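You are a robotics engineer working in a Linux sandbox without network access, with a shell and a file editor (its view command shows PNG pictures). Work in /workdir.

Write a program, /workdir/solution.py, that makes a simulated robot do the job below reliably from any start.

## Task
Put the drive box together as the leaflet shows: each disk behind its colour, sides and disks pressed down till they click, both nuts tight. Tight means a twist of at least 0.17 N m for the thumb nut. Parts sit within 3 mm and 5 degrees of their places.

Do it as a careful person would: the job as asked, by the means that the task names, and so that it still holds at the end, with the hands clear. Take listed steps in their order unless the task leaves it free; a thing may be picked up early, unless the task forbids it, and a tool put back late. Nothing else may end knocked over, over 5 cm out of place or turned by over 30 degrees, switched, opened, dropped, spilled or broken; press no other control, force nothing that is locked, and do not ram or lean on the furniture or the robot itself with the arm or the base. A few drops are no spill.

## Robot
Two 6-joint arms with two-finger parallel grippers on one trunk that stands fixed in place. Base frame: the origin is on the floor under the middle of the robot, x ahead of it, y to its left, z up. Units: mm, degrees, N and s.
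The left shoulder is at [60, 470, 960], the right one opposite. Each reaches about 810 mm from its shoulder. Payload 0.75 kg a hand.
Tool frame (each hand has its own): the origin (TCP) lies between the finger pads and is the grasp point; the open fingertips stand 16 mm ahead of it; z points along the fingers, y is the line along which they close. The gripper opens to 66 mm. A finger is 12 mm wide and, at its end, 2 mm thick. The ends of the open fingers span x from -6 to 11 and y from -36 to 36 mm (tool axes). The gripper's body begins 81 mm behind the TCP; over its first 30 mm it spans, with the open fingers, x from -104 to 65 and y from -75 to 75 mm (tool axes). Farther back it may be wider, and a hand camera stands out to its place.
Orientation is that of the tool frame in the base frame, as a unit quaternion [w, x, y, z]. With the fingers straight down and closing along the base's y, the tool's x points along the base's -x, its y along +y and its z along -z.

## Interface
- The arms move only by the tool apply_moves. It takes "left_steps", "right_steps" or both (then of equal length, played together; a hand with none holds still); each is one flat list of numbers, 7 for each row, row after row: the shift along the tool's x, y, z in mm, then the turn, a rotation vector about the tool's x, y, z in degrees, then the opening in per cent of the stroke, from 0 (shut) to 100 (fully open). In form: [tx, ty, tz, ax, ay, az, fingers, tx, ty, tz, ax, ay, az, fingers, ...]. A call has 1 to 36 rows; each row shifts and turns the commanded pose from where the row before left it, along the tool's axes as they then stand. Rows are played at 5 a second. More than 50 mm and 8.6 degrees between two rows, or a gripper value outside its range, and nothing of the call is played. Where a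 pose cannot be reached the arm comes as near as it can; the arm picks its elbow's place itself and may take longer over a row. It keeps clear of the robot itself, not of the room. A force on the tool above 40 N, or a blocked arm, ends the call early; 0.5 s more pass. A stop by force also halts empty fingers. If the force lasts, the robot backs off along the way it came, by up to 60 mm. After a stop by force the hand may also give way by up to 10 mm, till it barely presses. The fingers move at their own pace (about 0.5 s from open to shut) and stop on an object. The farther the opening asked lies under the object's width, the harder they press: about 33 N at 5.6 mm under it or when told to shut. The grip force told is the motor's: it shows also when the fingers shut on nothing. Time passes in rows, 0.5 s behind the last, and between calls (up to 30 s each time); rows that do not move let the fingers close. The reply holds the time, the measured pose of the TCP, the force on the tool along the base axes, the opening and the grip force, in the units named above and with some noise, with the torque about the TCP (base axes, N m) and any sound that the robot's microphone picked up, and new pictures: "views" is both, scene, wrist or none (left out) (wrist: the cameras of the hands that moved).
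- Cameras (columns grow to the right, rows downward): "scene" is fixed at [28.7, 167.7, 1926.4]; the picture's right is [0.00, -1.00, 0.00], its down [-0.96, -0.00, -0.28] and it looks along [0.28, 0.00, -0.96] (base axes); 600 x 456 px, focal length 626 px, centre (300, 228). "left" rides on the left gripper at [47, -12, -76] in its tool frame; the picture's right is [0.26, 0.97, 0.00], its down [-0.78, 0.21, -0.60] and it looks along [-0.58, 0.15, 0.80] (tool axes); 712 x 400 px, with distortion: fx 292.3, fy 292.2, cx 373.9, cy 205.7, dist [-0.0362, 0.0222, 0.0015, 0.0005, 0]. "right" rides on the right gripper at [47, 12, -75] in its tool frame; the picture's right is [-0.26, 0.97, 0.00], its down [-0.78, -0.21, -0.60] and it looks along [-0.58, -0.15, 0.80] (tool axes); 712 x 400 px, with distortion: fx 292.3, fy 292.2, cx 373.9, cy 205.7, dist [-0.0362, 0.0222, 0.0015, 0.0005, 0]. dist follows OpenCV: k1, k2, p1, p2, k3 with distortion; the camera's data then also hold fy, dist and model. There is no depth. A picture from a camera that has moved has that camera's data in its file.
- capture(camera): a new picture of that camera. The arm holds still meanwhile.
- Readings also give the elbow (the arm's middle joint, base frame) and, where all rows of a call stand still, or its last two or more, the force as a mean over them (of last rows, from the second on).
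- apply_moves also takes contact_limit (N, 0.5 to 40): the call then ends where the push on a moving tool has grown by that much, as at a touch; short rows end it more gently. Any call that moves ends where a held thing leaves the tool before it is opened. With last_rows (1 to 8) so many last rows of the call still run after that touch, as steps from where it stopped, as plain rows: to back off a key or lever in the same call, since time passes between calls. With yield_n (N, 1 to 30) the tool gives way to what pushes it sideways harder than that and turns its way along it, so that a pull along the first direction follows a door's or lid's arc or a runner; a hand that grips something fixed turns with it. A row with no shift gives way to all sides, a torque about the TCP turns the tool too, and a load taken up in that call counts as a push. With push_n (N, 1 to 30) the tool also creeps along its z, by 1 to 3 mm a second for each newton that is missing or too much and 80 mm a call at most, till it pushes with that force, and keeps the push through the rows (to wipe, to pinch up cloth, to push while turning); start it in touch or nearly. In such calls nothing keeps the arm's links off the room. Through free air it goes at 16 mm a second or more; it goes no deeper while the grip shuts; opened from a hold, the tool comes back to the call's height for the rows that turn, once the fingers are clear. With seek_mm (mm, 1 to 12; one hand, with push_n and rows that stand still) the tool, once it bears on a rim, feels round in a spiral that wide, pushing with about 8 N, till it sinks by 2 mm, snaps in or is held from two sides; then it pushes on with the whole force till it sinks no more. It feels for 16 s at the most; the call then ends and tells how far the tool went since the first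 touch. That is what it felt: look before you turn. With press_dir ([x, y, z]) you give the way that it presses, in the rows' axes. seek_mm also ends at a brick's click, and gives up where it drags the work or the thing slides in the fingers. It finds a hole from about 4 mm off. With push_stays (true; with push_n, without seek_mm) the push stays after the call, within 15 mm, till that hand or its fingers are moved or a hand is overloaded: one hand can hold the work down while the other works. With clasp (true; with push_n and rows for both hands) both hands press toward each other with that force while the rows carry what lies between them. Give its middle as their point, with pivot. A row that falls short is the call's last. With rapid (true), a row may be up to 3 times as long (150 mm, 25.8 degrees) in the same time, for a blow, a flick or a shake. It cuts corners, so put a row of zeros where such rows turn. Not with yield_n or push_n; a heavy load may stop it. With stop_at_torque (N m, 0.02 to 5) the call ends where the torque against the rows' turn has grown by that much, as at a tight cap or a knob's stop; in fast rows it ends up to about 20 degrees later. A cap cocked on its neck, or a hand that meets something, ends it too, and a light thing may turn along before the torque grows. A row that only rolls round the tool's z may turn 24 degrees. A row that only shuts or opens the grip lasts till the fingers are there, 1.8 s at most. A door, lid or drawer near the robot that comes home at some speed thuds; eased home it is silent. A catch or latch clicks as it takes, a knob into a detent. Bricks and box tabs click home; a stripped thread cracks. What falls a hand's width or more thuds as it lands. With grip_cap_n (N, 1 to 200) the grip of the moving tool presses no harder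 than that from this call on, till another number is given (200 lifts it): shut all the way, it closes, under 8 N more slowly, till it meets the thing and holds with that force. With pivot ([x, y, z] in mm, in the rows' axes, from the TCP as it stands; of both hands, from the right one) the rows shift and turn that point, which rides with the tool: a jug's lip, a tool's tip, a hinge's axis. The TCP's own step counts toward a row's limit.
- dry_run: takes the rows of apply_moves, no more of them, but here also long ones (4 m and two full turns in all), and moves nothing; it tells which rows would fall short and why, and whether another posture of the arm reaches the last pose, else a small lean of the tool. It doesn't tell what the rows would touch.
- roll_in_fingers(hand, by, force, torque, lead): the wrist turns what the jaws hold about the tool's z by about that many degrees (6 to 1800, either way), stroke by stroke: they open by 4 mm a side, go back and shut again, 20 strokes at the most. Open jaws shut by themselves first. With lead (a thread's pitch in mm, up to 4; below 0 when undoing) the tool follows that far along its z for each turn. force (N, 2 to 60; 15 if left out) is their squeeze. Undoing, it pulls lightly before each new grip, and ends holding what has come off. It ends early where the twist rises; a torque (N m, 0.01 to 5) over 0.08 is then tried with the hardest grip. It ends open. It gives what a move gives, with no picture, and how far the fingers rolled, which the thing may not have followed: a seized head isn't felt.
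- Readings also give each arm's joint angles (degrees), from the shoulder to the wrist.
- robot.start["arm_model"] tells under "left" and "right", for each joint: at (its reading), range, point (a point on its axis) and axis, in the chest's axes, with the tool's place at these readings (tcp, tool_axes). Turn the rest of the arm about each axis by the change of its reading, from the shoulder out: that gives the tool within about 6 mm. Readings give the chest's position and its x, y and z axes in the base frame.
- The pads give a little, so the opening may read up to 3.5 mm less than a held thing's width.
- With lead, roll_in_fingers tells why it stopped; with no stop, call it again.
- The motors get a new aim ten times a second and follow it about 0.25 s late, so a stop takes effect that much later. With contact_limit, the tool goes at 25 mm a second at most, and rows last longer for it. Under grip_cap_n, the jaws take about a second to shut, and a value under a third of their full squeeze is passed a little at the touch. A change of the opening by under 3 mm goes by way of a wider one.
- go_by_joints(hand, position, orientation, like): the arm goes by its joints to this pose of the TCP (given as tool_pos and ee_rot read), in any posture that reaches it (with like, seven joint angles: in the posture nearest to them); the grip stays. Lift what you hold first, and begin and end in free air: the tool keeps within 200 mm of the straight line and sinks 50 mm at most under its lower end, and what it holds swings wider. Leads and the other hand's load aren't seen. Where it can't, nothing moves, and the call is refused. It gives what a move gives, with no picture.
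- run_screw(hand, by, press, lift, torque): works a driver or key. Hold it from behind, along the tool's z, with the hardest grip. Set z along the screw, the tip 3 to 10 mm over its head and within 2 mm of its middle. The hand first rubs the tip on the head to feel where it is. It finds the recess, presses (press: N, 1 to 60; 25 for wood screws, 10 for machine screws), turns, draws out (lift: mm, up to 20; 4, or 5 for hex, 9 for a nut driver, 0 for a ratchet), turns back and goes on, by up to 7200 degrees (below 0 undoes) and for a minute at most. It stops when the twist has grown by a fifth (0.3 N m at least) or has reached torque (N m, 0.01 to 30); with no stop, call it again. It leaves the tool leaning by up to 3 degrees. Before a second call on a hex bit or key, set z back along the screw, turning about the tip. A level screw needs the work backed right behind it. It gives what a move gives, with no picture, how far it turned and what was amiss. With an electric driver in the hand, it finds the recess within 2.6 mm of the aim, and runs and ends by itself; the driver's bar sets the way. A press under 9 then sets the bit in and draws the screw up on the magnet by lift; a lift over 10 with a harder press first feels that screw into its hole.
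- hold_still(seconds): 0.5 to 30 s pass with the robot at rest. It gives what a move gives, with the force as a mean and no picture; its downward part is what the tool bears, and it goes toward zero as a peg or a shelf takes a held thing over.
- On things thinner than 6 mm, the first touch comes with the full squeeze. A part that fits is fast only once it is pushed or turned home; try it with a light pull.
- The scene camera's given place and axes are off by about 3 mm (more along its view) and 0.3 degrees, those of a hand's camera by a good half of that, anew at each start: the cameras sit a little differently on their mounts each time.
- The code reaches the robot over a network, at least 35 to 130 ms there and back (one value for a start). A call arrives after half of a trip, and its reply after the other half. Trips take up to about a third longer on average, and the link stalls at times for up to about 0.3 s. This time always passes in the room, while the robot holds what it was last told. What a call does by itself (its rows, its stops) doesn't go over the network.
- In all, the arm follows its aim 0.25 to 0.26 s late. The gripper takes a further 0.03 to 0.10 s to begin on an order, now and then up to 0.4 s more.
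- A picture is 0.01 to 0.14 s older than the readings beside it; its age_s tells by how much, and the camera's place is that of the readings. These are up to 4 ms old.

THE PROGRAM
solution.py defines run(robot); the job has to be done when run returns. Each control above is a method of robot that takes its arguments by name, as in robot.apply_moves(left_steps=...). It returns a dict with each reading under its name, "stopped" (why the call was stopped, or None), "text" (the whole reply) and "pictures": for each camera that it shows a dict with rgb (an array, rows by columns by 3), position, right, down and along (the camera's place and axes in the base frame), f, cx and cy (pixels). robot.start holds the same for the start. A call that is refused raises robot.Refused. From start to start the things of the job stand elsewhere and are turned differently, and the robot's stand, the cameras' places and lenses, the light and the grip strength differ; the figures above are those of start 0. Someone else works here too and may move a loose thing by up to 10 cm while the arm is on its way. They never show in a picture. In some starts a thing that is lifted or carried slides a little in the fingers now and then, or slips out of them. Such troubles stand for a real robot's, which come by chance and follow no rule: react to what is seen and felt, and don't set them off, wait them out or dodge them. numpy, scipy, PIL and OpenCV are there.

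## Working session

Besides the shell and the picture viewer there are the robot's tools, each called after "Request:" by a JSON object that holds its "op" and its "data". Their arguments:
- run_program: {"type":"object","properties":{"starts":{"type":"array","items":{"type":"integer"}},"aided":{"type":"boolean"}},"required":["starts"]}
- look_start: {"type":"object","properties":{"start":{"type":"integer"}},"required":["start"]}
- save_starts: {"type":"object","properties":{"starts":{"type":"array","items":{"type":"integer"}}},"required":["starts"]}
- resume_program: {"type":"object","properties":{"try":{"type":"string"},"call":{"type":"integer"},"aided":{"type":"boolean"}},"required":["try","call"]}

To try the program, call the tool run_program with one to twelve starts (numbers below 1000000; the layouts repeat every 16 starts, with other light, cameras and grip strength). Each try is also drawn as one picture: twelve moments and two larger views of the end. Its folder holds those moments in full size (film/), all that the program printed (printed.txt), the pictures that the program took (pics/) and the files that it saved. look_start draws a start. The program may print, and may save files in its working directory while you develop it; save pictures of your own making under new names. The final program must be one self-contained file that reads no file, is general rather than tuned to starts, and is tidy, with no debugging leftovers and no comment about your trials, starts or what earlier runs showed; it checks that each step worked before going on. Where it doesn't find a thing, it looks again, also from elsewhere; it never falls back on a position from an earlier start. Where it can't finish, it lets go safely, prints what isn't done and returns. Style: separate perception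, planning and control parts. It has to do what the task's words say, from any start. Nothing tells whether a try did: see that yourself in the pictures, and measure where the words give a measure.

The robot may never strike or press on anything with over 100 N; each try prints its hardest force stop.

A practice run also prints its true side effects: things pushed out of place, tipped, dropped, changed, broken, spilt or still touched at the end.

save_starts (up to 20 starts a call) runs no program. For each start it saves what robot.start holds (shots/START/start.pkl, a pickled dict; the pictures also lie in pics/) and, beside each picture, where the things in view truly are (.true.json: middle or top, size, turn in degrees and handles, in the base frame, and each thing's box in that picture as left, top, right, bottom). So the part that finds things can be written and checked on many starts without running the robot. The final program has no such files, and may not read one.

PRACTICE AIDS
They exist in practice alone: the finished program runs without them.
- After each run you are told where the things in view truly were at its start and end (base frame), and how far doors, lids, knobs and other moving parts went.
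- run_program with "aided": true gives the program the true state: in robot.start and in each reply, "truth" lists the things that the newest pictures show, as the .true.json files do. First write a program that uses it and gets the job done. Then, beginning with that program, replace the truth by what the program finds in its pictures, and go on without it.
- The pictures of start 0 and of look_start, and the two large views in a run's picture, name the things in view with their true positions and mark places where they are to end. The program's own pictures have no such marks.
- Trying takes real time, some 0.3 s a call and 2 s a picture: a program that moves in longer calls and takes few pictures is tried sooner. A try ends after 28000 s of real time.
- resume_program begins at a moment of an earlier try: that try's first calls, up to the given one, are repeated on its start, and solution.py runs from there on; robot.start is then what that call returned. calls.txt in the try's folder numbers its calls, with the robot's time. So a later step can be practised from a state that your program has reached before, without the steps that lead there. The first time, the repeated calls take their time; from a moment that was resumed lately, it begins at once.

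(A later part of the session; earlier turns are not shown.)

```bash
cd /workdir && cat src/a_geometry.py src/b_kit.py
```

```text
import contextlib
import itertools

import cv2
import numpy as np
from scipy.spatial import ConvexHull
from scipy.spatial.transform import Rotation


# =====================================================================================================
# Geometry: poses are 4 x 4 matrices, lengths are in mm and angles in degrees
# =====================================================================================================

def rot(x=0.0, y=0.0, z=0.0):
    """Rotation matrix of a rotation vector."""
    return cv2.Rodrigues(np.radians([float(x), float(y), float(z)]))[0]


def rotvec(matrix):
    return np.degrees(Rotation.from_matrix(matrix[:3, :3]).as_rotvec())


def pose(place=(0, 0, 0), axes=None):
    out = np.eye(4)
    out[:3, 3] = place
    if axes is not None:
        out[:3, :3] = axes
    return out


def shift(x=0.0, y=0.0, z=0.0):
    return pose((x, y, z))


def turn(x=0.0, y=0.0, z=0.0):
    return pose(axes=rot(x, y, z))


def inv(frame):
    return pose(-frame[:3, :3].T @ frame[:3, 3], frame[:3, :3].T)


def apply(frame, points):
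    return np.asarray(points, float) @ frame[:3, :3].T + frame[:3, 3]


def from_step(step):
    """Pose of a step: three shifts and a rotation vector."""
    return pose(step[:3], rot(*step[3:6]))


def to_step(frame):
    return np.r_[frame[:3, 3], rotvec(frame)]


def between(start, end, share):
    return start @ from_step(share * to_step(inv(start) @ end))


def gap(start, end):
    """Distance and angle between two poses."""
    step = to_step(inv(start) @ end)
    return np.linalg.norm(step[:3]), np.linalg.norm(step[3:])


def step_map(frame):
    """Matrix that turns a small step of `frame` (in its own axes) into the same step of its parent."""
    axes, (x, y, z) = frame[:3, :3], frame[:3, 3]
    lever = np.radians([[0, -z, y], [z, 0, -x], [-y, x, 0]])
    return np.block([[axes, lever @ axes], [np.zeros((3, 3)), axes]])


def spread(mm, degrees):
    """Covariance of a pose from its standard deviations."""
    return np.diag(np.r_[np.broadcast_to(mm, 3), np.broadcast_to(degrees, 3)].astype(float) ** 2)


def heading(frame):
    return np.degrees(np.arctan2(frame[1, 0], frame[0, 0]))


def wrap(angle, period=360.0):
    return (angle + period / 2) % period - period / 2


class Solid:
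    """A convex solid with its face planes and the edges that a camera can see."""

    def __init__(self, corners, paint, traced=True):
        self.corners = np.asarray(corners, float)
        self.paint = paint
        hull = ConvexHull(self.corners)
        _, first = np.unique(hull.equations.round(4) + 0.0, axis=0, return_index=True)
        self.planes = hull.equations[first]
        self.edges = []
        on_face = np.abs(self.corners @ self.planes[:, :3].T + self.planes[:, 3]) < 1e-4
        for a, b in itertools.combinations(range(len(self.corners)) if traced else (), 2):
            faces = np.flatnonzero(on_face[a] & on_face[b])
            if len(faces) >= 2:
                self.edges.append((self.corners[a], self.corners[b], *self.planes[faces[[0, -1]], :3]))


def block(xs, ys, zs, paint, traced=True):
    """A box; a single number stands for a half width about zero."""
    spans = [(-span, span) if np.isscalar(span) else span for span in (xs, ys, zs)]
    return Solid(list(itertools.product(*spans)), paint, traced)


def prism(outline, half_y, paint):
    return Solid([(x, y, z) for y in (-half_y, half_y) for x, z in outline], paint)


def around(middle, half):
    return middle - half, middle + half


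def drum(x, y, radius, zs, paint, sides=12, traced=True):
    angles = np.arange(sides) * 2 * np.pi / sides
    return Solid([(x + radius * np.cos(a), y + radius * np.sin(a), z) for z in zs for a in angles], paint, traced)


class Shape:
    """A rigid thing made of solids, with points strewn along its edges."""
    PITCH = 1.5

    def __init__(self, solids):
        self.solids = solids
        self.corners = np.vstack([solid.corners for solid in solids])
        edges = np.array([edge for solid in solids for edge in solid.edges]).reshape(-1, 4, 3)
        runs = edges[:, 1] - edges[:, 0]
        lengths = np.linalg.norm(runs, axis=1)
        counts = np.ceil(lengths / self.PITCH).astype(int)
        self.edge = edge = np.repeat(np.arange(len(edges)), counts)
        share = (np.arange(len(edge)) - (np.cumsum(counts) - counts)[edge] + 0.5) / counts[edge]
        self.points = edges[edge, 0] + runs[edge] * share[:, None]
        self.runs = runs[edge] / counts[edge, None]
        self.faces = edges[edge, 2:]
        self.rounded = np.einsum('ij,ij->i', self.faces[:, 0], self.faces[:, 1]) > 0.8
        self.sparse = np.vstack([self.corners, self.points[np.unique(self.points // 6, axis=0, return_index=True)[1]]])
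        self.low, self.high = self.corners.min(0), self.corners.max(0)

    def distance(self, points):
        """How near the nearest of these points comes to the shape, up to 60 mm; below zero inside it."""
        points = points[((points > self.low - 60) & (points < self.high + 60)).all(1)]
        return min((points @ solid.planes[:, :3].T + solid.planes[:, 3]).max(1).min(initial=60) for solid in self.solids)


# =====================================================================================================
# The kit. The board frame has its origin on the job board, under the middle of the box's base
# =====================================================================================================

PAINT = {  # colours of faces that look up, and of the others
    'table': ((200, 200, 190), (200, 200, 190)), 'board': ((70, 110, 155), (90, 70, 50)),
    'base': ((90, 92, 98), (30, 40, 52)), 'black': ((22, 22, 24), (12, 12, 13)),
    'steel': ((200, 200, 200), (80, 100, 115)), 'holder': ((170, 170, 165), (100, 102, 102)),
    'circuit': ((55, 105, 65), (25, 55, 35)), 'cream': ((225, 220, 185), (110, 110, 85)),
    'grey': ((130, 135, 145), (72, 78, 88)), 'white': ((220, 220, 215), (130, 130, 125)),
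    'aluminium': ((170, 175, 178), (120, 130, 138)), 'red': ((200, 70, 70), (130, 30, 30)),
    'yellow': ((240, 210, 60), (170, 140, 20)), 'green': ((70, 165, 85), (30, 105, 45)),
    'blue': ((65, 110, 210), (25, 60, 135)), 'purple': ((140, 100, 190), (60, 35, 100)),
    'teal': ((70, 180, 175), (20, 110, 110)), 'fan': ((55, 55, 58), (22, 22, 23)),
    'mesh': ((45, 45, 45), (40, 40, 42)), 'lid': ((80, 82, 88), (35, 37, 40)),
    'handle': ((35, 35, 37), (18, 18, 19)), 'nut': ((190, 190, 188), np.full(3, np.nan)),
    'finger': ((20, 20, 20), (20, 20, 20)), 'shiny': (np.full(3, np.nan), np.full(3, np.nan))}

TABLE_Z = -12.0
USUAL_BOARD_HEIGHT = 752.0
BOARD_XS, BOARD_HALF_Y = (-173.8, 143.8), 339.0
BASE_TOP, RAIL_TOP, RAIL_X = 14.0, 22.0, 37.1
POST_Y, POST_TOP = 100.0, 124.5
PANEL_HEIGHT, DISK_HEIGHT, CARD_HEIGHT, LID_THICKNESS = 110.0, 106.0, 100.0, 3.0
LID_TOP = POST_TOP + LID_THICKNESS
NUT_RADIUS, NUT_COLLAR, NUT_HEIGHT = 12.0, 5.0, 16.0
CARD_RACK = 16
THREAD_PITCH = 0.8
DISK_COLOURS = ('red', 'yellow', 'green', 'blue')
BAYS = (54.0, 28.0, 2.0, -24.0)
DISK_RACKS = (-160.0, -202.0, -244.0, -286.0)
SWATCH_Z = 92.0
RIBS = ((90, 81.5), (74.5, 59.3), (48.7, 33.3), (22.7, 7.3), (-3.3, -18.7), (-29.3, -46.5), (-49.5, -68), (-84, -90))


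def trough(x, y, outer, inner, zs, paint):
    """Four walls round a slot; `outer` and `inner` are half widths along x and y."""
    if outer[0] > outer[1]:
        return [wall for s in (-1, 1) for wall in (
            block(around(x, outer[0]), (y + s * inner[1], y + s * outer[1]), zs, paint),
            block((x + s * inner[0], x + s * outer[0]), around(y, inner[1]), zs, paint))]
    return [wall for s in (-1, 1) for wall in (
        block((x + s * inner[0], x + s * outer[0]), around(y, outer[1]), zs, paint),
        block(around(x, inner[0]), (y + s * inner[1], y + s * outer[1]), zs, paint))]


GROUND = [block(1000, 1500, (-40, TABLE_Z), 'table', traced=False),
          block(BOARD_XS, BOARD_HALF_Y, (TABLE_Z, 0), 'board')]


def ground_height(place):
    x, y, _ = place[:3, 3]
    return 0 if BOARD_XS[0] < x < BOARD_XS[1] and abs(y) < BOARD_HALF_Y else TABLE_Z


def board_shape():
    racks = [(80, y, 7.85, 21.75) for y in DISK_RACKS]
    racks += [(-40, y, half, CARD_RACK) for y, half in ((-166, 4.1), (-226, 6.1), (-286, 10.6))]
    solids = [wall for x, y, half, height in racks
              for wall in trough(x, y, (38.1, half), (35.6, half - 2.5), (0, height), 'holder')]
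    solids += [block(around(-5, 93.6), ys, (0, 31.9), 'holder') for ys in ((146.3, 160), (195.4, 208.9))]
    solids += [block(around(-120, 22), around(y, 5), (0, 8), 'holder') for y in (-30, 30)]
    solids += [drum(x, y, 2, (0, height), 'steel', 4, traced=False)
               for x, y, height in ((-140, -45, 12), (-100, 45, 12), (-130, -175, 7), (-130, -245, 7))]
    return Shape(GROUND + solids)


def base_shape():
    solids = [block(51.15, 111.4, (0, BASE_TOP), 'base')]
    for s in (-1, 1):
        solids += trough(s * RAIL_X, 0, (4.9, 93.4), (1.8, 91.4), (BASE_TOP, 21.8), 'black')
        solids += [drum(0, s * POST_Y, 4, (BASE_TOP, POST_TOP), 'steel'),
                   drum(0, s * POST_Y, 2.4, (POST_TOP, 136.5), 'steel')]
    return Shape(solids)


def backplane_shape():
    solids = [block(28, 58, (0, 2), 'circuit'), block((-7, 19), (-55, -45), (2, 7.8), 'cream')]
    for y in BAYS:
        solids += trough(-4, y - 8, (22.9, 4), (21.3, 2.2), (2, 8.3), 'black')
    return Shape(solids)


def panel_shape(inward, paint, swatches=()):
    section = ((-1.5, 0), (1.5, 0), (1.5, 106.5), (-0.1, PANEL_HEIGHT - 0.2), (-1.5, PANEL_HEIGHT - 0.2))
    solids = [prism([(inward * x, z) for x, z in section], 90, paint)]
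    for left, right in RIBS:
        profile = ((left, 10), (right, 10), (left, 106.5), (right, 106.5), (left - 1.66, 110), (right + 1.66, 110))
        solids.append(Solid([(inward * x, y, z) for x in (1.4, 5.65) for y, z in profile], paint))
    solids += [block((-1.6, 0), around(y, 8), around(SWATCH_Z, 8), colour) for y, colour in zip(BAYS, swatches)]
    return Shape(solids)


def disk_shape(colour):
    return Shape([block(35, 4.8, (6, 92.1), 'aluminium'), block(35, 4.85, (92.1, DISK_HEIGHT), colour)])


def controller_shape():
    plugs = [block((s * 7.7, s * 24), (-9.1, -1), (87.3, CARD_HEIGHT), 'shiny') for s in (-1, 1)]
    return Shape([block(35, 1, (0, CARD_HEIGHT), 'purple'), *plugs])


def filter_shape():
    return Shape([block(34.85, 3.1, (0, CARD_HEIGHT), 'teal'), block(28, 3.15, (7.5, 92.3), 'mesh')])


def fan_shape():
    return Shape([block(34.85, 7.5, (0, CARD_HEIGHT), 'fan')])


def lid_shape():
    holes = [drum(0, y, 3, (1, LID_THICKNESS + 0.05), 'shiny') for y in (-POST_Y, POST_Y)]
    return Shape([block(41.8, 110, (0, LID_THICKNESS), 'lid'), block(7.5, 39, (LID_THICKNESS, 20.4), 'handle'), *holes])


def nut_shape():
    return Shape([drum(0, 0, NUT_RADIUS, (NUT_COLLAR, NUT_HEIGHT), 'nut', sides=24),
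                  drum(0, 0, 4.7, (0, NUT_COLLAR), 'shiny'), drum(0, 0, 2.8, (6, NUT_HEIGHT + 0.05), 'black', sides=16)])


class Part:
    """A thing of the job. `rack` is its pose at the start (None if it lies about loose), `seat` its pose in the
    box, and `rim` the height over its seat at which it first meets the box."""

    def __init__(self, kind, name, shape, rack, seat=None, rim=0):
        self.kind, self.name, self.shape, self.rack, self.seat, self.rim = kind, name, shape, rack, seat, rim
        self.latches, self.slotted = kind in ('panel', 'disk'), kind in ('disk', 'card')
        self.pose, self.doubt, self.hand = rack, spread(0.5, 0.5), None
        self.landmark = rack is not None

    def put(self, place, doubt, hand=None):
        """The pose is in the board frame or, while a hand holds the part, in that tool's frame."""
        self.pose, self.doubt, self.hand, self.landmark = place, doubt, hand, False

    @property
    def in_box(self):
        loose = self.pose is None or self.seat is None or self.hand
        return not loose and gap(self.pose, self.seat)[0] < 25

    @property
    def askew(self):
        middle = pose((self.shape.low + self.shape.high) / 2)
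        mm, degrees = gap(self.pose @ middle, self.seat @ middle)
        return mm > 2.5 or degrees > 3

    @property
    def top(self):
        """The point at which it can be pressed down."""
        middle = (self.shape.low[0] + self.shape.high[0]) / 2
        return np.array({'panel': (middle, 15, PANEL_HEIGHT), 'backplane': (0, 7, 2)}.get(
            self.kind, (0, 0, self.shape.high[2])))


def kit_list():
    """The parts in the leaflet's order. The disks get their colours and seats once these have been seen."""
    across = turn(z=90)
    return [
        Part('backplane', 'backplane', backplane_shape(), shift(-120, 0, 8.3), shift(0, 8, BASE_TOP), 5),
        Part('panel', 'rear panel', panel_shape(-1, 'grey'), shift(-5, 155.05) @ across, shift(RAIL_X, 0, BASE_TOP), 8),
        Part('panel', 'front panel', panel_shape(1, 'white', ['shiny'] * 4), shift(-5, 199.95) @ across,
             shift(-RAIL_X, 0, BASE_TOP), 8),
        *[Part('disk', 'disk', disk_shape('shiny'), shift(80, rack), disk_seat(bay), 101)
          for rack, bay in zip(DISK_RACKS, BAYS)],
        Part('card', 'controller', controller_shape(), shift(-40, -165.7) @ turn(x=3), shift(0, -48, RAIL_TOP), 102),
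        Part('card', 'filter', filter_shape(), shift(-40, -226), shift(0, 78, RAIL_TOP), 102),
        Part('card', 'fan', fan_shape(), shift(-40, -286), shift(0, -76, RAIL_TOP), 102),
        Part('lid', 'lid', lid_shape(), None, shift(0, 0, POST_TOP), 13),
        *[Part('nut', name, nut_shape(), None, shift(0, y, LID_TOP), 10)
          for name, y in (('left nut', POST_Y), ('right nut', -POST_Y))]]


def disk_seat(bay):
    return shift(0, bay, BASE_TOP + 2.8)


# =====================================================================================================
# The robot: kinematics of an arm and the shape of a hand
# =====================================================================================================

SIDES = ('left', 'right')
OTHER = {'left': 'right', 'right': 'left'}
SHOULDER = {'left': np.array([60, 470, 960.0]), 'right': np.array([60, -470, 960.0])}
JOINT_SIGNS = {'left': np.array([-1, 1, 1, -1, 1, -1]), 'right': np.ones(6)}
CAMERA_MOUNT = {'left': from_step([47.4, -12.2, -76.45, -31.2, -23.97, 72.41]),
                'right': from_step([47.4, 12.2, -76.45, -25.7, -33.33, 100.8])}
UPPER_ARM, FOREARM, HAND_LENGTH = np.array([59.55, 0, 300]), 300.0, 199.7
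FLANGE = rot(y=90)
STROKE = 66.0


def aimed(place, yaw=0.0, pitch=0.0, roll=0.0):
    """Tool pose with the fingers down, then swung ahead by `pitch` and turned left by `yaw`."""
    return pose(place, rot(z=yaw) @ rot(y=180 - pitch) @ rot(z=roll))


def arm_chain(joints):
    """A point on each joint's axis, the axes, and the tool's pose, all as seen from the shoulder."""
    upper = rot(z=joints[0]) @ rot(y=joints[1])
    fore = upper @ rot(y=joints[2] - 90) @ rot(x=joints[3])
    hand = fore @ rot(y=joints[4]) @ rot(x=joints[5]) @ FLANGE
    elbow = upper @ UPPER_ARM
    wrist = elbow + FOREARM * fore[:, 0]
    points = np.array([np.zeros(3), np.zeros(3), elbow, wrist, wrist, wrist])
    axes = np.array([(0, 0, 1), upper[:, 1], upper[:, 1], fore[:, 0], fore[:, 1], hand[:, 2]])
    return points, axes, pose(wrist + HAND_LENGTH * hand[:, 2], hand)


def arm_joints(tool):
    """Joint angles for a tool pose that is given from the shoulder. Beyond its reach the arm is straight."""
    wrist = tool[:3, 3] - HAND_LENGTH * tool[:3, 2]
    far, upper = np.linalg.norm(wrist), np.linalg.norm(UPPER_ARM)
    at_shoulder, at_wrist = np.degrees(np.arccos(np.clip(
        [(upper ** 2 + far ** 2 - FOREARM ** 2) / (2 * upper * far),
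         (FOREARM ** 2 + far ** 2 - upper ** 2) / (2 * FOREARM * far)], -1, 1)))
    waist, rise = np.degrees([np.arctan2(wrist[1], wrist[0]), np.arcsin(wrist[2] / far)])
    shoulder = 90 - rise - at_shoulder - np.degrees(np.arctan2(UPPER_ARM[0], UPPER_ARM[2]))
    elbow = 90 - rise + at_wrist - shoulder
    rest = (rot(z=waist) @ rot(y=shoulder + elbow - 90)).T @ tool[:3, :3] @ FLANGE.T
    hand = np.arctan2(rest[1, 0], -rest[2, 0]), np.arccos(np.clip(rest[0, 0], -1, 1)), np.arctan2(*rest[0, 1:])
    return np.r_[waist, shoulder, elbow, np.degrees(hand)]


def arm_levers(joints, point=(0, 0, 0)):
    """Shift (mm) and turn (degrees) of a point in the tool's frame for a degree of each joint, along the base axes."""
    points, axes, tool = arm_chain(joints)
    return np.vstack([np.radians(np.cross(axes, apply(tool, point) - points)).T, axes.T])


def gravity_torques(joints):
    points, axes, tool = arm_chain(joints)
    centres = np.array([0.65 * points[2], points[2] + 180 * axes[3], apply(tool, (-12, 0, 90 - HAND_LENGTH))])
    weights = np.outer([0.8, 0.7, 0.8], (0, 0, -9.81e-3))
    first_link = (0, 0, 1, 2, 2, 2)
    return np.array([np.cross(centres[k:] - point, weights[k:]).sum(0) @ axis
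                     for point, axis, k in zip(points, axes, first_link)])


def finger_shape(outward):
    """A finger, with the inner face of its tip at y = 0."""
    tip = [(x, y, 16) for x in (-1.5, 8.3) for y in (-0.16, 2.0)]
    waist = [(15.7, 17.5, -20), (15.0, 3.3, -20), (-14.2, 3.35, -20), (-9.0, 17.5, -20)]
    root = [(28.5, 5.5, -48), (28.5, 28, -48), (20.5, 5.5, -62), (20.5, 35, -62), (-28, 6, -56), (-28, 30, -56),
            (-24, 6, -76), (-24, 38, -76)]
    mirror = np.array([1, outward, 1])
    return Shape([Solid(np.array(tip + waist) * mirror, 'finger'),
                  Solid(np.array(waist + root) * mirror, 'finger', traced=False)])


FINGERS = {outward: finger_shape(outward) for outward in (-1, 1)}
HAND = Shape([block((-27, 23), 75, (-103, -77), 'finger'), block((-33, 30), 32, (-222, -100), 'finger'),
              prism(((22, -85), (22, -92), (53, -95), (66, -83), (54, -70), (44, -70)), 26, 'finger'),
              prism(((-30, -114), (-30, -134), (-73, -138), (-113, -119), (-103, -96)), 23, 'finger')])
FOREARM_SHAPE = Shape([block((0, FOREARM), 32, 28, 'finger')])


def fingers_at(width):
    """Both fingers as (shape, pose in the tool's frame)."""
    return [(shape, shift(y=outward * width / 2)) for outward, shape in FINGERS.items()]


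def arm_bodies(joints, width):
    """Forearm, hand and fingers as (shape, pose from the shoulder)."""
    points, axes, tool = arm_chain(joints)
    forearm = pose(points[2], np.c_[axes[3], axes[4], np.cross(axes[3], axes[4])])
    return [(FOREARM_SHAPE, forearm), (HAND, tool)] + [(shape, tool @ place) for shape, place in fingers_at(width)]
```

```bash
cd /workdir && cat src/c_vision.py src/d_world.py
```

```text
# =====================================================================================================
# Perception, part 1: fitting the outlines of known shapes to a picture
# =====================================================================================================

TONE_MIX = np.array([[0.30, 0.45, 0.25], [0.7, -0.7, 0.0], [0.35, 0.35, -0.7]], np.float32)
TONE_FLOOR = 25
GAMMA = 1.6


def tones(rgb):
    """Brightness and two colour contrasts on a log scale, so that differences hardly depend on the light."""
    return np.log(np.asarray(rgb, np.float32) + TONE_FLOOR) @ TONE_MIX.T


class View:
    """A picture without distortion, and the pose that its camera is read to have."""
    _maps = {}

    def __init__(self, picture):
        self.read = pose(picture['position'], Rotation.from_matrix(
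            np.c_[picture['right'], picture['down'], picture['along']]).as_matrix())
        self.f = float(picture['f'])
        self.centre = np.array([picture['cx'], picture['cy']], float) - 0.5
        self.rgb = np.ascontiguousarray(picture['rgb'], np.uint8)
        self.size = np.array(self.rgb.shape[1::-1])
        usable = np.full(self.rgb.shape[:2], 255, np.uint8)
        if picture.get('dist') is not None:
            maps = self._undistortion(float(picture.get('fy', self.f)), tuple(picture['dist']))
            self.rgb = cv2.remap(self.rgb, *maps, cv2.INTER_CUBIC, borderMode=cv2.BORDER_REPLICATE)
            usable = cv2.remap(usable, *maps, cv2.INTER_NEAREST)
        self.usable = cv2.erode(usable, np.ones((7, 7), np.uint8), borderValue=0)
        self.smooth = cv2.GaussianBlur(self.rgb.astype(np.float32), (0, 0), 0.5)

    def _undistortion(self, fy, dist):
        key = (self.f, fy, dist, *self.centre, *self.size)
        if key not in self._maps:
            cx, cy = self.centre
            real, ideal = (np.array([[self.f, 0, cx], [0, f, cy], [0, 0, 1]]) for f in (fy, self.f))
            self._maps[key] = cv2.initUndistortRectifyMap(real, np.array(dist), None, ideal,
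                                                          tuple(map(int, self.size)), cv2.CV_32FC1)
        return self._maps[key]

    def pixels(self, points):
        """Where points, given in the camera's frame, lie in the picture."""
        return self.f * points[..., :2] / np.maximum(points[..., 2:], 1.0) + self.centre

    def rays(self, pixels):
        flat = (np.asarray(pixels, float) - self.centre) / self.f
        return np.concatenate([flat, np.ones_like(flat[..., :1])], axis=-1)

    def shows(self, pixels):
        at = np.clip(np.rint(pixels), 0, self.size - 1).astype(int)
        return self.usable[at[..., 1], at[..., 0]] > 0

    def blank(self, bodies):
        """Rules out the pixels that these bodies, given as (shape, pose in the camera), cover."""
        for shape, frame in bodies:
            for solid in shape.solids:
                rim = cv2.convexHull(np.rint(self.pixels(apply(frame, solid.corners))).astype(np.int32))
                cv2.fillConvexPoly(self.usable, rim, 0)
                cv2.polylines(self.usable, [rim], True, 0, 7)

    def colours(self, pixels):
        return cv2.remap(self.smooth, pixels.astype(np.float32), None, cv2.INTER_CUBIC,
                         borderMode=cv2.BORDER_REPLICATE).clip(0)


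def cast(view, bodies, pixels):
    """Depth and expected tones of the first solid behind each pixel. Bodies are (shape, pose in the camera)."""
    rays = view.rays(pixels)
    depth = np.full(len(rays), np.inf)
    colour = np.full((len(rays), 3), np.nan)
    for shape, frame in bodies:
        eye = inv(frame)[:3, 3]
        local = rays @ frame[:3, :3]
        for solid in shape.solids:
            corners = apply(frame, solid.corners)
            if corners[:, 2].max() < 1:
                continue
            near = np.arange(len(rays))
            if corners[:, 2].min() > 1:
                flat = corners[:, :2] / corners[:, 2:]
                (x0, y0), (x1, y1) = flat.min(0), flat.max(0)
                near = near[(rays[:, 0] > x0) & (rays[:, 0] < x1) & (rays[:, 1] > y0) & (rays[:, 1] < y1)]
            if not len(near):
                continue
            slope = local[near] @ solid.planes[:, :3].T + 1e-12
            reach = -(solid.planes[:, :3] @ eye + solid.planes[:, 3] + 0.02) / slope
            entries = np.where(slope < 0, reach, -np.inf)
            entry = entries.max(1)
            hit = (entry < np.where(slope > 0, reach, np.inf).min(1)) & (entry > 0) & (entry < depth[near])
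            depth[near[hit]] = entry[hit]
            upward = solid.planes[entries[hit].argmax(1), 2] > 0.6
            colour[near[hit]] = np.where(upward[:, None], *PAINT[solid.paint])
    return depth, tones(colour)


class Outline:
    """Points on the visible edges of some bodies, in the camera's frame, and the contrast expected there."""

    def __init__(self, view, bodies, hiders=(), spacing=4.0):
        found = [self._facing(view, shape, frame, spacing) for shape, frame in bodies]
        points, normals, index = (np.concatenate(column) for column in zip(*found))
        body = np.repeat(np.arange(len(bodies)), [len(each[0]) for each in found])
        edge = np.concatenate([shape.edge[each[2]] for (shape, _), each in zip(bodies, found)])
        pixels = view.pixels(points)
        depth, colour = cast(view, [*bodies, *hiders], np.vstack([pixels + k * normals for k in (0, -1.3, 1.3)]))
        count = len(points)
        contrast = colour[2 * count:] - colour[count:2 * count]
        with np.errstate(invalid='ignore'):
            drop = depth[2 * count:] - depth[count:2 * count]
        shadowed = (np.abs(drop) > 3.5) & (np.abs(drop) < 25) & (np.abs(contrast[:, 0]) < 0.05)
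        contrast[shadowed, 0] = -0.3 * np.sign(drop[shadowed])
        keep = (depth[:count] > points[:, 2] - 0.8) & ~(np.linalg.norm(contrast, axis=1) < 0.05)
        self.points, self.normals, self.body, self.index = points[keep], normals[keep], body[keep], index[keep]
        self.contrast = np.nan_to_num(contrast[keep])
        _, self.edge, lengths = np.unique((edge * len(bodies) + body)[keep], return_inverse=True, return_counts=True)
        self.weight = 1 / np.sqrt(1 + lengths[self.edge] / 6)

    @staticmethod
    def _facing(view, shape, frame, spacing):
        facing = np.einsum('ikj,ij->ik', shape.faces, inv(frame)[:3, 3] - shape.points) > 0
        points = apply(frame, shape.points)
        pixels = view.pixels(points)
        index = np.flatnonzero(np.where(shape.rounded, facing[:, 0] != facing[:, 1], facing.any(1))
                               & (points[:, 2] > 20) & view.shows(pixels))
        run = view.pixels(points[index] + shape.runs[index] @ frame[:3, :3].T) - pixels[index]
        length = np.linalg.norm(run, axis=1)
        keep = np.diff(np.floor(np.cumsum(length) / spacing), prepend=0) > 0
        normals = run[keep, ::-1] * (1, -1) / length[keep, None]
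        return points[index[keep]], normals, index[keep]

    def strengths(self, view, offsets):
        """How well the picture matches each point's edge at these offsets along its normal."""
        line = view.pixels(self.points)[:, None] + offsets[:, None] * self.normals[:, None]
        along = self.normals[:, None, ::-1] * (1, -1)
        profile = sum(view.colours(line + k * along) for k in (-1.4, 0, 1.4)) / 3
        change = np.gradient(profile ** GAMMA, axis=1)
        slope = np.gradient(tones(profile), offsets[1] - offsets[0], axis=1)
        size = np.linalg.norm(slope, axis=2)
        expected = np.linalg.norm(self.contrast, axis=1)
        likeness = np.einsum('ikj,ij->ik', slope, self.contrast) / (size * expected[:, None] + 1e-9)
        trust = np.clip(expected / 0.45, 0, 0.95)[:, None]
        likeness = (1 - trust + trust * np.clip(likeness + 0.15, 0, 1) ** 2) * view.shows(line)
        return np.linalg.norm(change, axis=2), size, likeness

    def matches(self, view, reach):
        """The three best edges on each point's normal: their offsets and their worth, from 0 to 1."""
        offsets = np.arange(-reach - 1, reach + 1.1, 0.5)
        change, size, likeness = self.strengths(view, offsets)
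        left, middle, right = change[:, :-2], change[:, 1:-1], change[:, 2:]
        worth = ((middle > left) & (middle >= right)) * (likeness * size ** 2 / (size ** 2 + 0.05 ** 2))[:, 1:-1]
        place = offsets[1:-1] + 0.25 * (right - left) / np.maximum(2 * middle - left - right, 1e-6)
        best = np.argsort(-worth, axis=1)[:, :3]
        return np.clip(np.take_along_axis(place, best, 1), -50, 50), np.take_along_axis(worth, best, 1)

    def motion(self, view, frame):
        """Pixels (n x 2 x 6) that the points move by for each unit of a step of `frame`."""
        x, y, z = self.points.T
        zero = np.zeros_like(z)
        lens = view.f * np.array([[1 / z, zero, -x / z ** 2], [zero, 1 / z, -y / z ** 2]]).transpose(2, 0, 1)
        by_shift = lens @ frame[:3, :3]
        by_turn = np.radians(np.cross(apply(inv(frame), self.points)[:, None], by_shift))
        return np.concatenate([by_shift, by_turn], axis=2)


class Fit:
    """The pose, in a camera's frame, at which a rigid group of shapes matches the picture best."""
    NOISE = 0.9

    def __init__(self, view, group, frame, covariance, hiders=()):
        """`group` lists (shape, pose in the group); `frame` and `covariance` tell where it is expected."""
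        self.view, self.group, self.hiders = view, group, hiders
        self.expected, self.covariance = frame, covariance
        self.frame, self.information = frame, np.zeros((6, 6))
        self.count, self.score = 0, 0.0
        outline = self._outline(frame)
        if len(outline.points) < 12:
            return
        motion = np.einsum('ij,ijk->ik', outline.normals, outline.motion(view, frame))
        doubt = np.sqrt(np.percentile(np.einsum('ij,jk,ik->i', motion, covariance, motion), 80))
        if doubt > 1.5:
            self.frame = self._search(outline, doubt)
            outline = self._outline(self.frame)
        self._refine(outline, 5, (2.0, 1.5, 1.1, 0.9))
        self._refine(self._outline(self.frame), 3, (0.9, 0.7, 0.6, 0.6))

    def _outline(self, frame):
        return Outline(self.view, [(shape, frame @ place) for shape, place in self.group], self.hiders)

    def _search(self, outline, doubt):
        """Random search from coarse to fine for the step that lays most points on a fitting edge."""
        rng = np.random.default_rng(0)
        root = np.linalg.cholesky(self.covariance + 1e-9 * np.eye(6))
        crowd = rng.normal(size=(2500, 6)) * 1.3
        anchor = np.zeros(6)
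        blur = max(doubt / 3, 1.2)
        for stage in itertools.count():
            if stage % 3 == 0:
                frame = self.expected @ from_step(root @ anchor)
                outline = self._outline(frame) if stage else outline
                if len(outline.points) < 12:
                    return self.expected
                some = slice(None, None, 1 + len(outline.points) // 600)
                reach = int(min(3 * doubt + 4, 90))
                _, size, likeness = outline.strengths(self.view, np.arange(-reach, reach + 1.0))
                worth = (likeness * size ** 2 / (size ** 2 + 0.1 ** 2) * outline.weight[:, None])[some]
                worth = (worth / outline.weight[some].sum()).astype(np.float32)
                motion = np.einsum('ij,ijk->ik', outline.normals, outline.motion(self.view, frame))[some] @ root
            soft = cv2.dilate(worth, np.ones((1, 2 * int(blur / 2) + 1), np.uint8))
            soft = cv2.GaussianBlur(soft, (2 * int(3 * blur) + 1, 1), 0.6 * blur)
            soft[:, [0, -1]] = 0.5 * soft.mean(1, keepdims=True)
            columns = np.clip(np.rint((crowd - anchor) @ motion.T) + reach, 0, 2 * reach).astype(np.int32)
            scores = soft[np.arange(len(soft)), columns].sum(1) - 0.002 * (crowd ** 2).sum(1)
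            best = crowd[np.argsort(-scores)[:40]]
            if blur < 0.9:
                return self.expected @ from_step(root @ best[0])
            if stage % 3 == 2:
                anchor = best[0]
            blur *= 0.75
            scatter = np.linalg.cholesky(np.linalg.inv(motion.T @ motion / len(motion) / blur ** 2 * 2 + 4 * np.eye(6)))
            crowd = np.vstack([best, np.repeat(best, 25, axis=0) + rng.normal(size=(1000, 6)) @ scatter.T])

    def _refine(self, outline, reach, widths):
        self.outline, self.count, self.score = outline, len(outline.points), 0.0
        if self.count < 12:
            return
        places, worth = outline.matches(self.view, reach)
        motion = np.einsum('ij,ijk->ik', outline.normals, outline.motion(self.view, self.frame))
        prior = np.linalg.inv(self.covariance)
        home = to_step(inv(self.frame) @ self.expected)
        step = np.zeros(6)
        for width in np.repeat(widths, 3):
            miss = places - (motion @ step)[:, None]
            belief = worth * np.exp(-0.5 * (miss / width) ** 2)
            belief /= belief.sum(1, keepdims=True) + 0.15
            weight = outline.weight / self.NOISE ** 2
            self.information = motion.T @ (motion * (weight * belief.sum(1))[:, None])
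            pull = motion.T @ (weight * (belief * places).sum(1))
            step = np.linalg.solve(self.information + prior, pull + prior @ home)
        self.frame = self.frame @ from_step(step)
        self.pull = pull - self.information @ step
        self.found = ((np.abs(miss) < 1.0) & (worth > 0.2)).any(1)
        self.score = float(np.average(self.found, weights=outline.weight))


# =====================================================================================================
# Perception, part 2: calibrating the arms and keeping track of the parts
# =====================================================================================================

def fuse(state, covariance, predict, fit, noise):
    """Kalman update of `state` by a fit; `predict` maps a state to the fitted frame."""
    soften = np.linalg.inv(np.eye(6) + fit.information @ noise)
    information, pull = soften @ fit.information, soften @ fit.pull
    guess = state
    for _ in range(3):
        miss, slope = linearise(predict, guess, fit.frame)
        gain = covariance @ slope.T @ np.linalg.inv(np.eye(6) + information @ slope @ covariance @ slope.T)
        better = state + gain @ (pull - information @ (miss + slope @ (state - guess)))
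        settled, guess = np.abs(better - guess).max() < 0.2, better
        if settled:
            break
    covariance = covariance - gain @ information @ slope @ covariance
    return guess, (covariance + covariance.T) / 2


def linearise(predict, state, frame):
    """The step from `frame` to the predicted frame, and how it changes with the state."""
    back = inv(frame)
    miss = to_step(back @ predict(state))
    return miss, np.array([to_step(back @ predict(state + nudge)) - miss for nudge in 0.01 * np.eye(len(state))]).T * 100


def seen_as(frame, covariance):
    """Turns the covariance of a camera's pose into that of a frame which it sees."""
< truncated lines 278-306 >
...errors(self, side, state):
        return (self.state if state is None else state)[self.FIRST[side]:][:18].reshape(3, 6)

    def board(self, state=None):
        x, y, z, yaw = (self.state if state is None else state)[:4]
        return pose((x, y, z), rot(z=yaw))

    def shoulder(self, side, state=None):
        return inv(self.board(state)) @ pose(SHOULDER[side]) @ from_step(self._errors(side, state)[0])

    def mount(self, side, state=None):
        return CAMERA_MOUNT[side] @ from_step(self._errors(side, state)[2])

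    def tool(self, side, joints, state=None):
        """Where the tool truly is, in the board frame, at these joint readings."""
        return self.shoulder(side, state) @ arm_chain(joints + self._errors(side, state)[1])[2]

    def bodies(self, side, joints, width):
        shoulder = self.shoulder(side)
        return [(shape, shoulder @ place) for shape, place in arm_bodies(joints + self._errors(side, None)[1], width)]

    def joints(self, side, tool):
        """The joint readings at which the tool truly has this pose."""
        return arm_joints(inv(self.shoulder(side)) @ tool) - self._errors(side, None)[1]

    def expect(self, predict):
        frame = predict(self.state)
        slope = linearise(predict, self.state, frame)[1]
        return frame, slope @ self.covariance @ slope.T

    def update(self, predict, fit, noise):
        self.state, self.covariance = fuse(self.state, self.covariance, predict, fit, noise)


class Sight:
    """A picture together with the pose of the board in its camera."""

    def __init__(self, camera, view, frame, score):
        self.camera, self.view, self.frame, self.score = camera, view, frame, score


def plan_view(view, frame, xs, ys, z):
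    """Tones of a grid of points on a level plane, which of them the picture shows, and the points in the camera."""
    points = apply(frame, np.stack(np.broadcast_arrays(xs[:, None], ys[None, :], z), axis=-1))
    pixels = view.pixels(points).clip(-1e4, 1e4)
    return tones(view.colours(pixels)), view.shows(pixels) & (points[..., 2] > 20), points


def rectangle_kernel(half_x, half_y, yaw, cell, border):
    """+1 inside a turned rectangle and -1 on a border round it."""
    reach = int(np.hypot(half_x + border, half_y + border) / cell)
    x, y = np.mgrid[-reach:reach + 1, -reach:reach + 1] * cell
    cos, sin = np.cos(np.radians(yaw)), np.sin(np.radians(yaw))
    outside = np.maximum(np.abs(cos * x + sin * y) - half_x, np.abs(cos * y - sin * x) - half_y)
    return np.where(outside < 0, 1, np.where(outside < border, -1, 0)).astype(np.float32)


def guess_board(view):
    """The board's pose in the base frame, from the blue rectangle that it makes on the pale table."""
    cell = 8.0
    xs, ys = np.arange(0, 1000, cell), np.arange(-900, 900, cell)
    tone, shown, _ = plan_view(view, inv(view.read), xs, ys, USUAL_BOARD_HEIGHT)
    unlike = np.median(tone[shown & (tone[..., 0] > np.percentile(tone[shown][:, 0], 75))], axis=0) - tone
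    blue = np.clip(unlike[..., 1:].sum(-1) / 0.2 - 1, 0, 1)
    pale = np.clip(2 - unlike[..., 0] / 0.25, 0, 1) * (1 - blue)
    evidence = ((blue - 0.5 * pale) * shown).astype(np.float32)
    yaws = np.arange(-60, 61, 2.0)
    scores = np.array([cv2.filter2D(evidence, -1, rectangle_kernel(np.ptp(BOARD_XS) / 2, BOARD_HALF_Y, yaw, cell, 24),
                                    borderType=cv2.BORDER_CONSTANT) for yaw in yaws])
    k, i, j = np.unravel_index(scores.argmax(), scores.shape)
    return pose((xs[i], ys[j], USUAL_BOARD_HEIGHT), rot(z=yaws[k])) @ shift(-np.mean(BOARD_XS))


def edge_field(tone):
    """The direction of edges as doubled angles, so that their sign is lost; about 1 long at a clear edge."""
    along_x, along_y = np.gradient(np.atleast_3d(cv2.GaussianBlur(tone, (0, 0), 1.0)), axis=(0, 1))
    energy = (along_x ** 2 + along_y ** 2).sum(-1) + 0.03 ** 2
    return (along_x ** 2 - along_y ** 2).sum(-1) / energy, (2 * along_x * along_y).sum(-1) / energy


def footprint(corners, cell):
    """A picture, centred on the origin, of the outline that these corners have from above."""
    reach = int(np.abs(corners[:, :2]).max() / cell) + 5
    rim = cv2.convexHull(np.rint(16 * (corners[:, 1::-1] / cell + reach)).astype(np.int32))
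    return cv2.fillConvexPoly(np.zeros((2 * reach + 1,) * 2, np.uint8), rim, 255, cv2.LINE_AA, 4).astype(np.float32) / 255


def likely_places(sight, shape, floor, known):
    """(score, pose) of the spots where a picture seems to show a shape that lies on a floor of this height."""
    cell = 2.5
    xs, ys = np.arange(-330, 270, cell), np.arange(-520, 620, cell)
    corners = shape.solids[0].corners
    tone, shown, points = plan_view(sight.view, sight.frame, xs, ys, floor + corners[:, 2].max())
    depth, expected = cast(sight.view, known, sight.view.pixels(points[shown]))
    bare = depth > points[shown][:, 2] - 12
    if bare.sum() < 100:
        return []
    light = np.nanmedian((tone[shown] - expected)[bare], axis=0)
    shown[shown] = bare
    unlike = np.linalg.norm((tone - light - tones(PAINT[shape.solids[0].paint][0])) * (1, 2, 2), axis=-1)
    maps = [(each * shown).astype(np.float32) for each in (*edge_field(tone), np.exp(-(unlike / 0.6) ** 2))]
    yaws = np.arange(0, 180, 3) if np.ptp(corners, axis=0).max() > 30 else [0]
    scores = []
    for yaw in yaws:
        inside = footprint(corners @ rot(z=yaw).T, cell)
        rim = np.array(edge_field(0.1 * inside[..., None]))
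        kernels = [*rim / np.hypot(*rim).sum(), 0.5 * inside / inside.sum()]
        scores.append(sum(cv2.filter2D(each, -1, kernel, borderType=cv2.BORDER_CONSTANT)
                          for each, kernel in zip(maps, kernels)))
    best, turns = np.max(scores, axis=0), np.argmax(scores, axis=0)
    peaks = np.argwhere((best == cv2.dilate(best, np.ones((15, 15), np.uint8))) & (best > 0.6))
    return [(float(best[i, j]), shift(xs[i], ys[j], floor) @ turn(z=yaws[turns[i, j]])) for i, j in peaks]


def name_colours(sight, points):
    """Which of the disks' colours a picture shows at each of four points of the board frame; None if unclear."""
    pixels = sight.view.pixels(apply(sight.frame, points))
    if not sight.view.shows(pixels).all():
        return None
    seen = tones(sight.view.colours(pixels[None])[0])[:, 1:]
    known = {colour: tones(np.mean(PAINT[colour], axis=0))[1:] for colour in DISK_COLOURS}

    def likeness(order):
        return np.corrcoef(*[(each - each.mean(0)).ravel() for each in (seen, np.array([known[c] for c in order]))])[0, 1]

    best = max(itertools.permutations(DISK_COLOURS), key=likeness)
    return best if likeness(best) > 0.9 else None


class World:
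    """All that is known of the board, the parts and the hands."""
    GOOD_FIT, FAIR_FIT, FEWEST_POINTS = 0.5, 0.42, 20

    def __init__(self):
        self.calibration = Calibration()
        self.board = Part('fixture', 'board', board_shape(), np.eye(4))
        self.base = Part('fixture', 'base', base_shape(), np.eye(4))
        self.parts = kit_list()
        self.joints, self.width = {}, {}

    def take_readings(self, reply):
        for side in SIDES:
            if side + '_tool_pos' in reply:
                angles = np.delete(reply[side + '_joint angles'], 2) * JOINT_SIGNS[side]
                place = np.array(reply[side + '_tool_pos']) - SHOULDER[side]
                read = pose(place, Rotation.from_quat(np.roll(reply[side + '_ee_rot'], -1)).as_matrix())
                self.joints[side] = arm_joints(between(read, pose(place, arm_chain(angles)[2][:3, :3]), 0.5))
                self.width[side] = reply[side + '_width']

    def tool(self, side):
        return self.calibration.tool(side, self.joints[side])

    def bodies(self, side):
        return self.calibration.bodies(side, self.joints[side], self.width[side])

    def of_kind(self, kind):
        return [part for part in self.parts if part.kind == kind]

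    def things(self, but=None):
        """Everything whose pose is known."""
        return [part for part in (self.board, self.base, *self.parts) if part.pose is not None and part is not but]

    def rack(self, part):
        return None if part.rack is None else self.board.pose @ part.rack

    def load(self, side):
        return next((part for part in self.parts if part.hand == side), None)

    def place(self, part):
        """A part's pose in the board frame."""
        return self.tool(part.hand) @ part.pose if part.hand else part.pose

    def _hiders(self, camera, frame, parts):
        """The given parts and the hands, save for the camera's own, as bodies in the camera's frame."""
        bodies = [(part.shape, self.place(part)) for part in parts]
        bodies += [body for side in SIDES if side != camera for body in self.bodies(side)]
        return [(shape, frame @ place) for shape, place in bodies]

    def _fit_landmarks(self, camera, view, frame, covariance):
        landmarks = [(part.shape, part.pose) for part in self.things() if part.landmark]
        others = [part for part in self.things() if not part.landmark]
        return Fit(view, landmarks, frame, covariance, self._hiders(camera, frame, others))

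    def overview(self, picture):
        """The scene camera's sight of the board."""
        view = View(picture)
        fit = self._fit_landmarks('scene', view, inv(view.read) @ self.calibration.board(), spread(10, (0.4, 0.4, 1.5)))
        return Sight('scene', view, fit.frame, fit.score)

    def find_board(self, picture):
        """Looks for the board all over the scene camera's picture. Tells whether it is there."""
        self.calibration.set_board(guess_board(View(picture)))
        sight = self.overview(picture)
        self.calibration.set_board(sight.view.read @ sight.frame)
        return sight.score > self.GOOD_FIT

    def see_fingers(self, side, picture):
        """Refines the camera's mount by where the fingertips stand in its picture."""
        def predict(state):
            return inv(self.calibration.mount(side, state))

        frame, covariance = self.calibration.expect(predict)
        fit = Fit(View(picture), fingers_at(self.width[side]), frame, covariance + spread(0.3, 0.05))
        if fit.score > self.GOOD_FIT:
            self.calibration.update(predict, fit, spread(0.15, 0.3))

    def glance(self, side, picture):
        """A hand camera's sight of the board as the calibration has it."""
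        view, tool = View(picture), inv(self.calibration.mount(side))
        view.blank([(shape, tool @ place) for shape, place in fingers_at(self.width[side])])
        return Sight(side, view, tool @ inv(self.tool(side)), 0.0)

    def see(self, side, picture):
        """Fits the landmarks to a hand camera's picture, and refines the calibration by it."""
        def predict(state):
            return inv(self.calibration.tool(side, self.joints[side], state) @ self.calibration.mount(side, state))

        view = self.glance(side, picture).view
        self.calibration.drift(side)
        frame, covariance = self.calibration.expect(predict)
        fit = self._fit_landmarks(side, view, frame, covariance + seen_as(frame, spread(0.4, 0.15)))
        if fit.score < self.GOOD_FIT or fit.count < 2 * self.FEWEST_POINTS:
            return Sight(side, view, frame, 0.0)
        self.calibration.update(predict, fit, seen_as(fit.frame, spread(0.2, 0.06)))
        return Sight(side, view, fit.frame, fit.score)

    def read_disks(self, sight):
        """Gives the disks the colours that they show in their racks. Tells whether these are clear."""
        disks = self.of_kind('disk')
        colours = name_colours(sight, [apply(disk.pose, disk.top) for disk in disks])
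        for disk, colour in zip(disks, colours or ()):
            disk.name, disk.shape = colour + ' disk', disk_shape(colour)
        return bool(colours)

    def read_swatches(self, sight):
        """Gives each disk the bay behind its colour on the front panel. Tells whether the colours are clear."""
        front, disks = self.of_kind('panel')[1], {disk.name: disk for disk in self.of_kind('disk')}
        colours = name_colours(sight, apply(front.pose, [(-1.6, y, SWATCH_Z) for y in BAYS]))
        if colours:
            front.shape = panel_shape(1, 'white', colours)
            for number, (colour, bay) in enumerate(zip(colours, BAYS), self.parts.index(front) + 1):
                self.parts[number] = disks[colour + ' disk']
                self.parts[number].seat = disk_seat(bay)
        return bool(colours)

    def guesses(self, part, sight):
        """(likeness, pose) of the places at which a picture seems to show a loose part, the likeliest first."""
        known = self._hiders(sight.camera, sight.frame, self.things(but=part))
        if part.kind == 'lid':
            places = likely_places(sight, part.shape, TABLE_Z / 4, known)
        else:
            places = [(likeness, place) for floor in (0, TABLE_Z)
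                      for likeness, place in likely_places(sight, part.shape, floor, known)
                      if floor == ground_height(place)]
        twins = [other for other in self.things(but=part) if other.kind == part.kind]
        return sorted((place for place in places if all(gap(place[1], twin.pose)[0] > 20 for twin in twins)),
                      key=lambda place: -place[0])

    def spot(self, part, sight):
        """Looks for a loose part all over a hand camera's picture. Tells whether it is there."""
        doubt = spread((3, 3, 0.5), 0.5) if part.kind == 'nut' else spread((6, 6, 4), (3, 6, 2))
        rated = []
        for likeness, place in self.guesses(part, sight)[:4]:
            for yaw in (0, 180) if part.kind == 'backplane' else (0,):
                part.put(place @ turn(z=yaw), doubt)
                score = self.measure(part, sight)
                rated += [(likeness + score, part.pose, part.doubt)] * (score > 0.6)
        part.put(*max(rated, key=lambda each: each[0], default=(0, None, doubt))[1:])
        return bool(rated)

    def measure(self, part, sight):
        """Refines a part's pose by a picture. Tells how well the part matched, from 0 to 1."""
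        if part.hand == sight.camera:
            carrier = inv(self.calibration.mount(part.hand))
        else:
            carrier = sight.frame @ (self.tool(part.hand) if part.hand else np.eye(4))
        frame = carrier @ part.pose
        hiders = self._hiders(sight.camera, sight.frame, self.things(but=part))
        noise = seen_as(frame, spread(0.1, 0.03))
        fit = Fit(sight.view, [(part.shape, np.eye(4))], frame, part.doubt + 4 * noise, hiders)
        if fit.count < self.FEWEST_POINTS:
            return 0.0
        if fit.score > (self.FAIR_FIT if part.hand else self.GOOD_FIT):
            step, part.doubt = fuse(np.zeros(6), part.doubt, lambda step: frame @ from_step(step), fit, noise)
            part.pose = part.pose @ from_step(step)
        return fit.score
```

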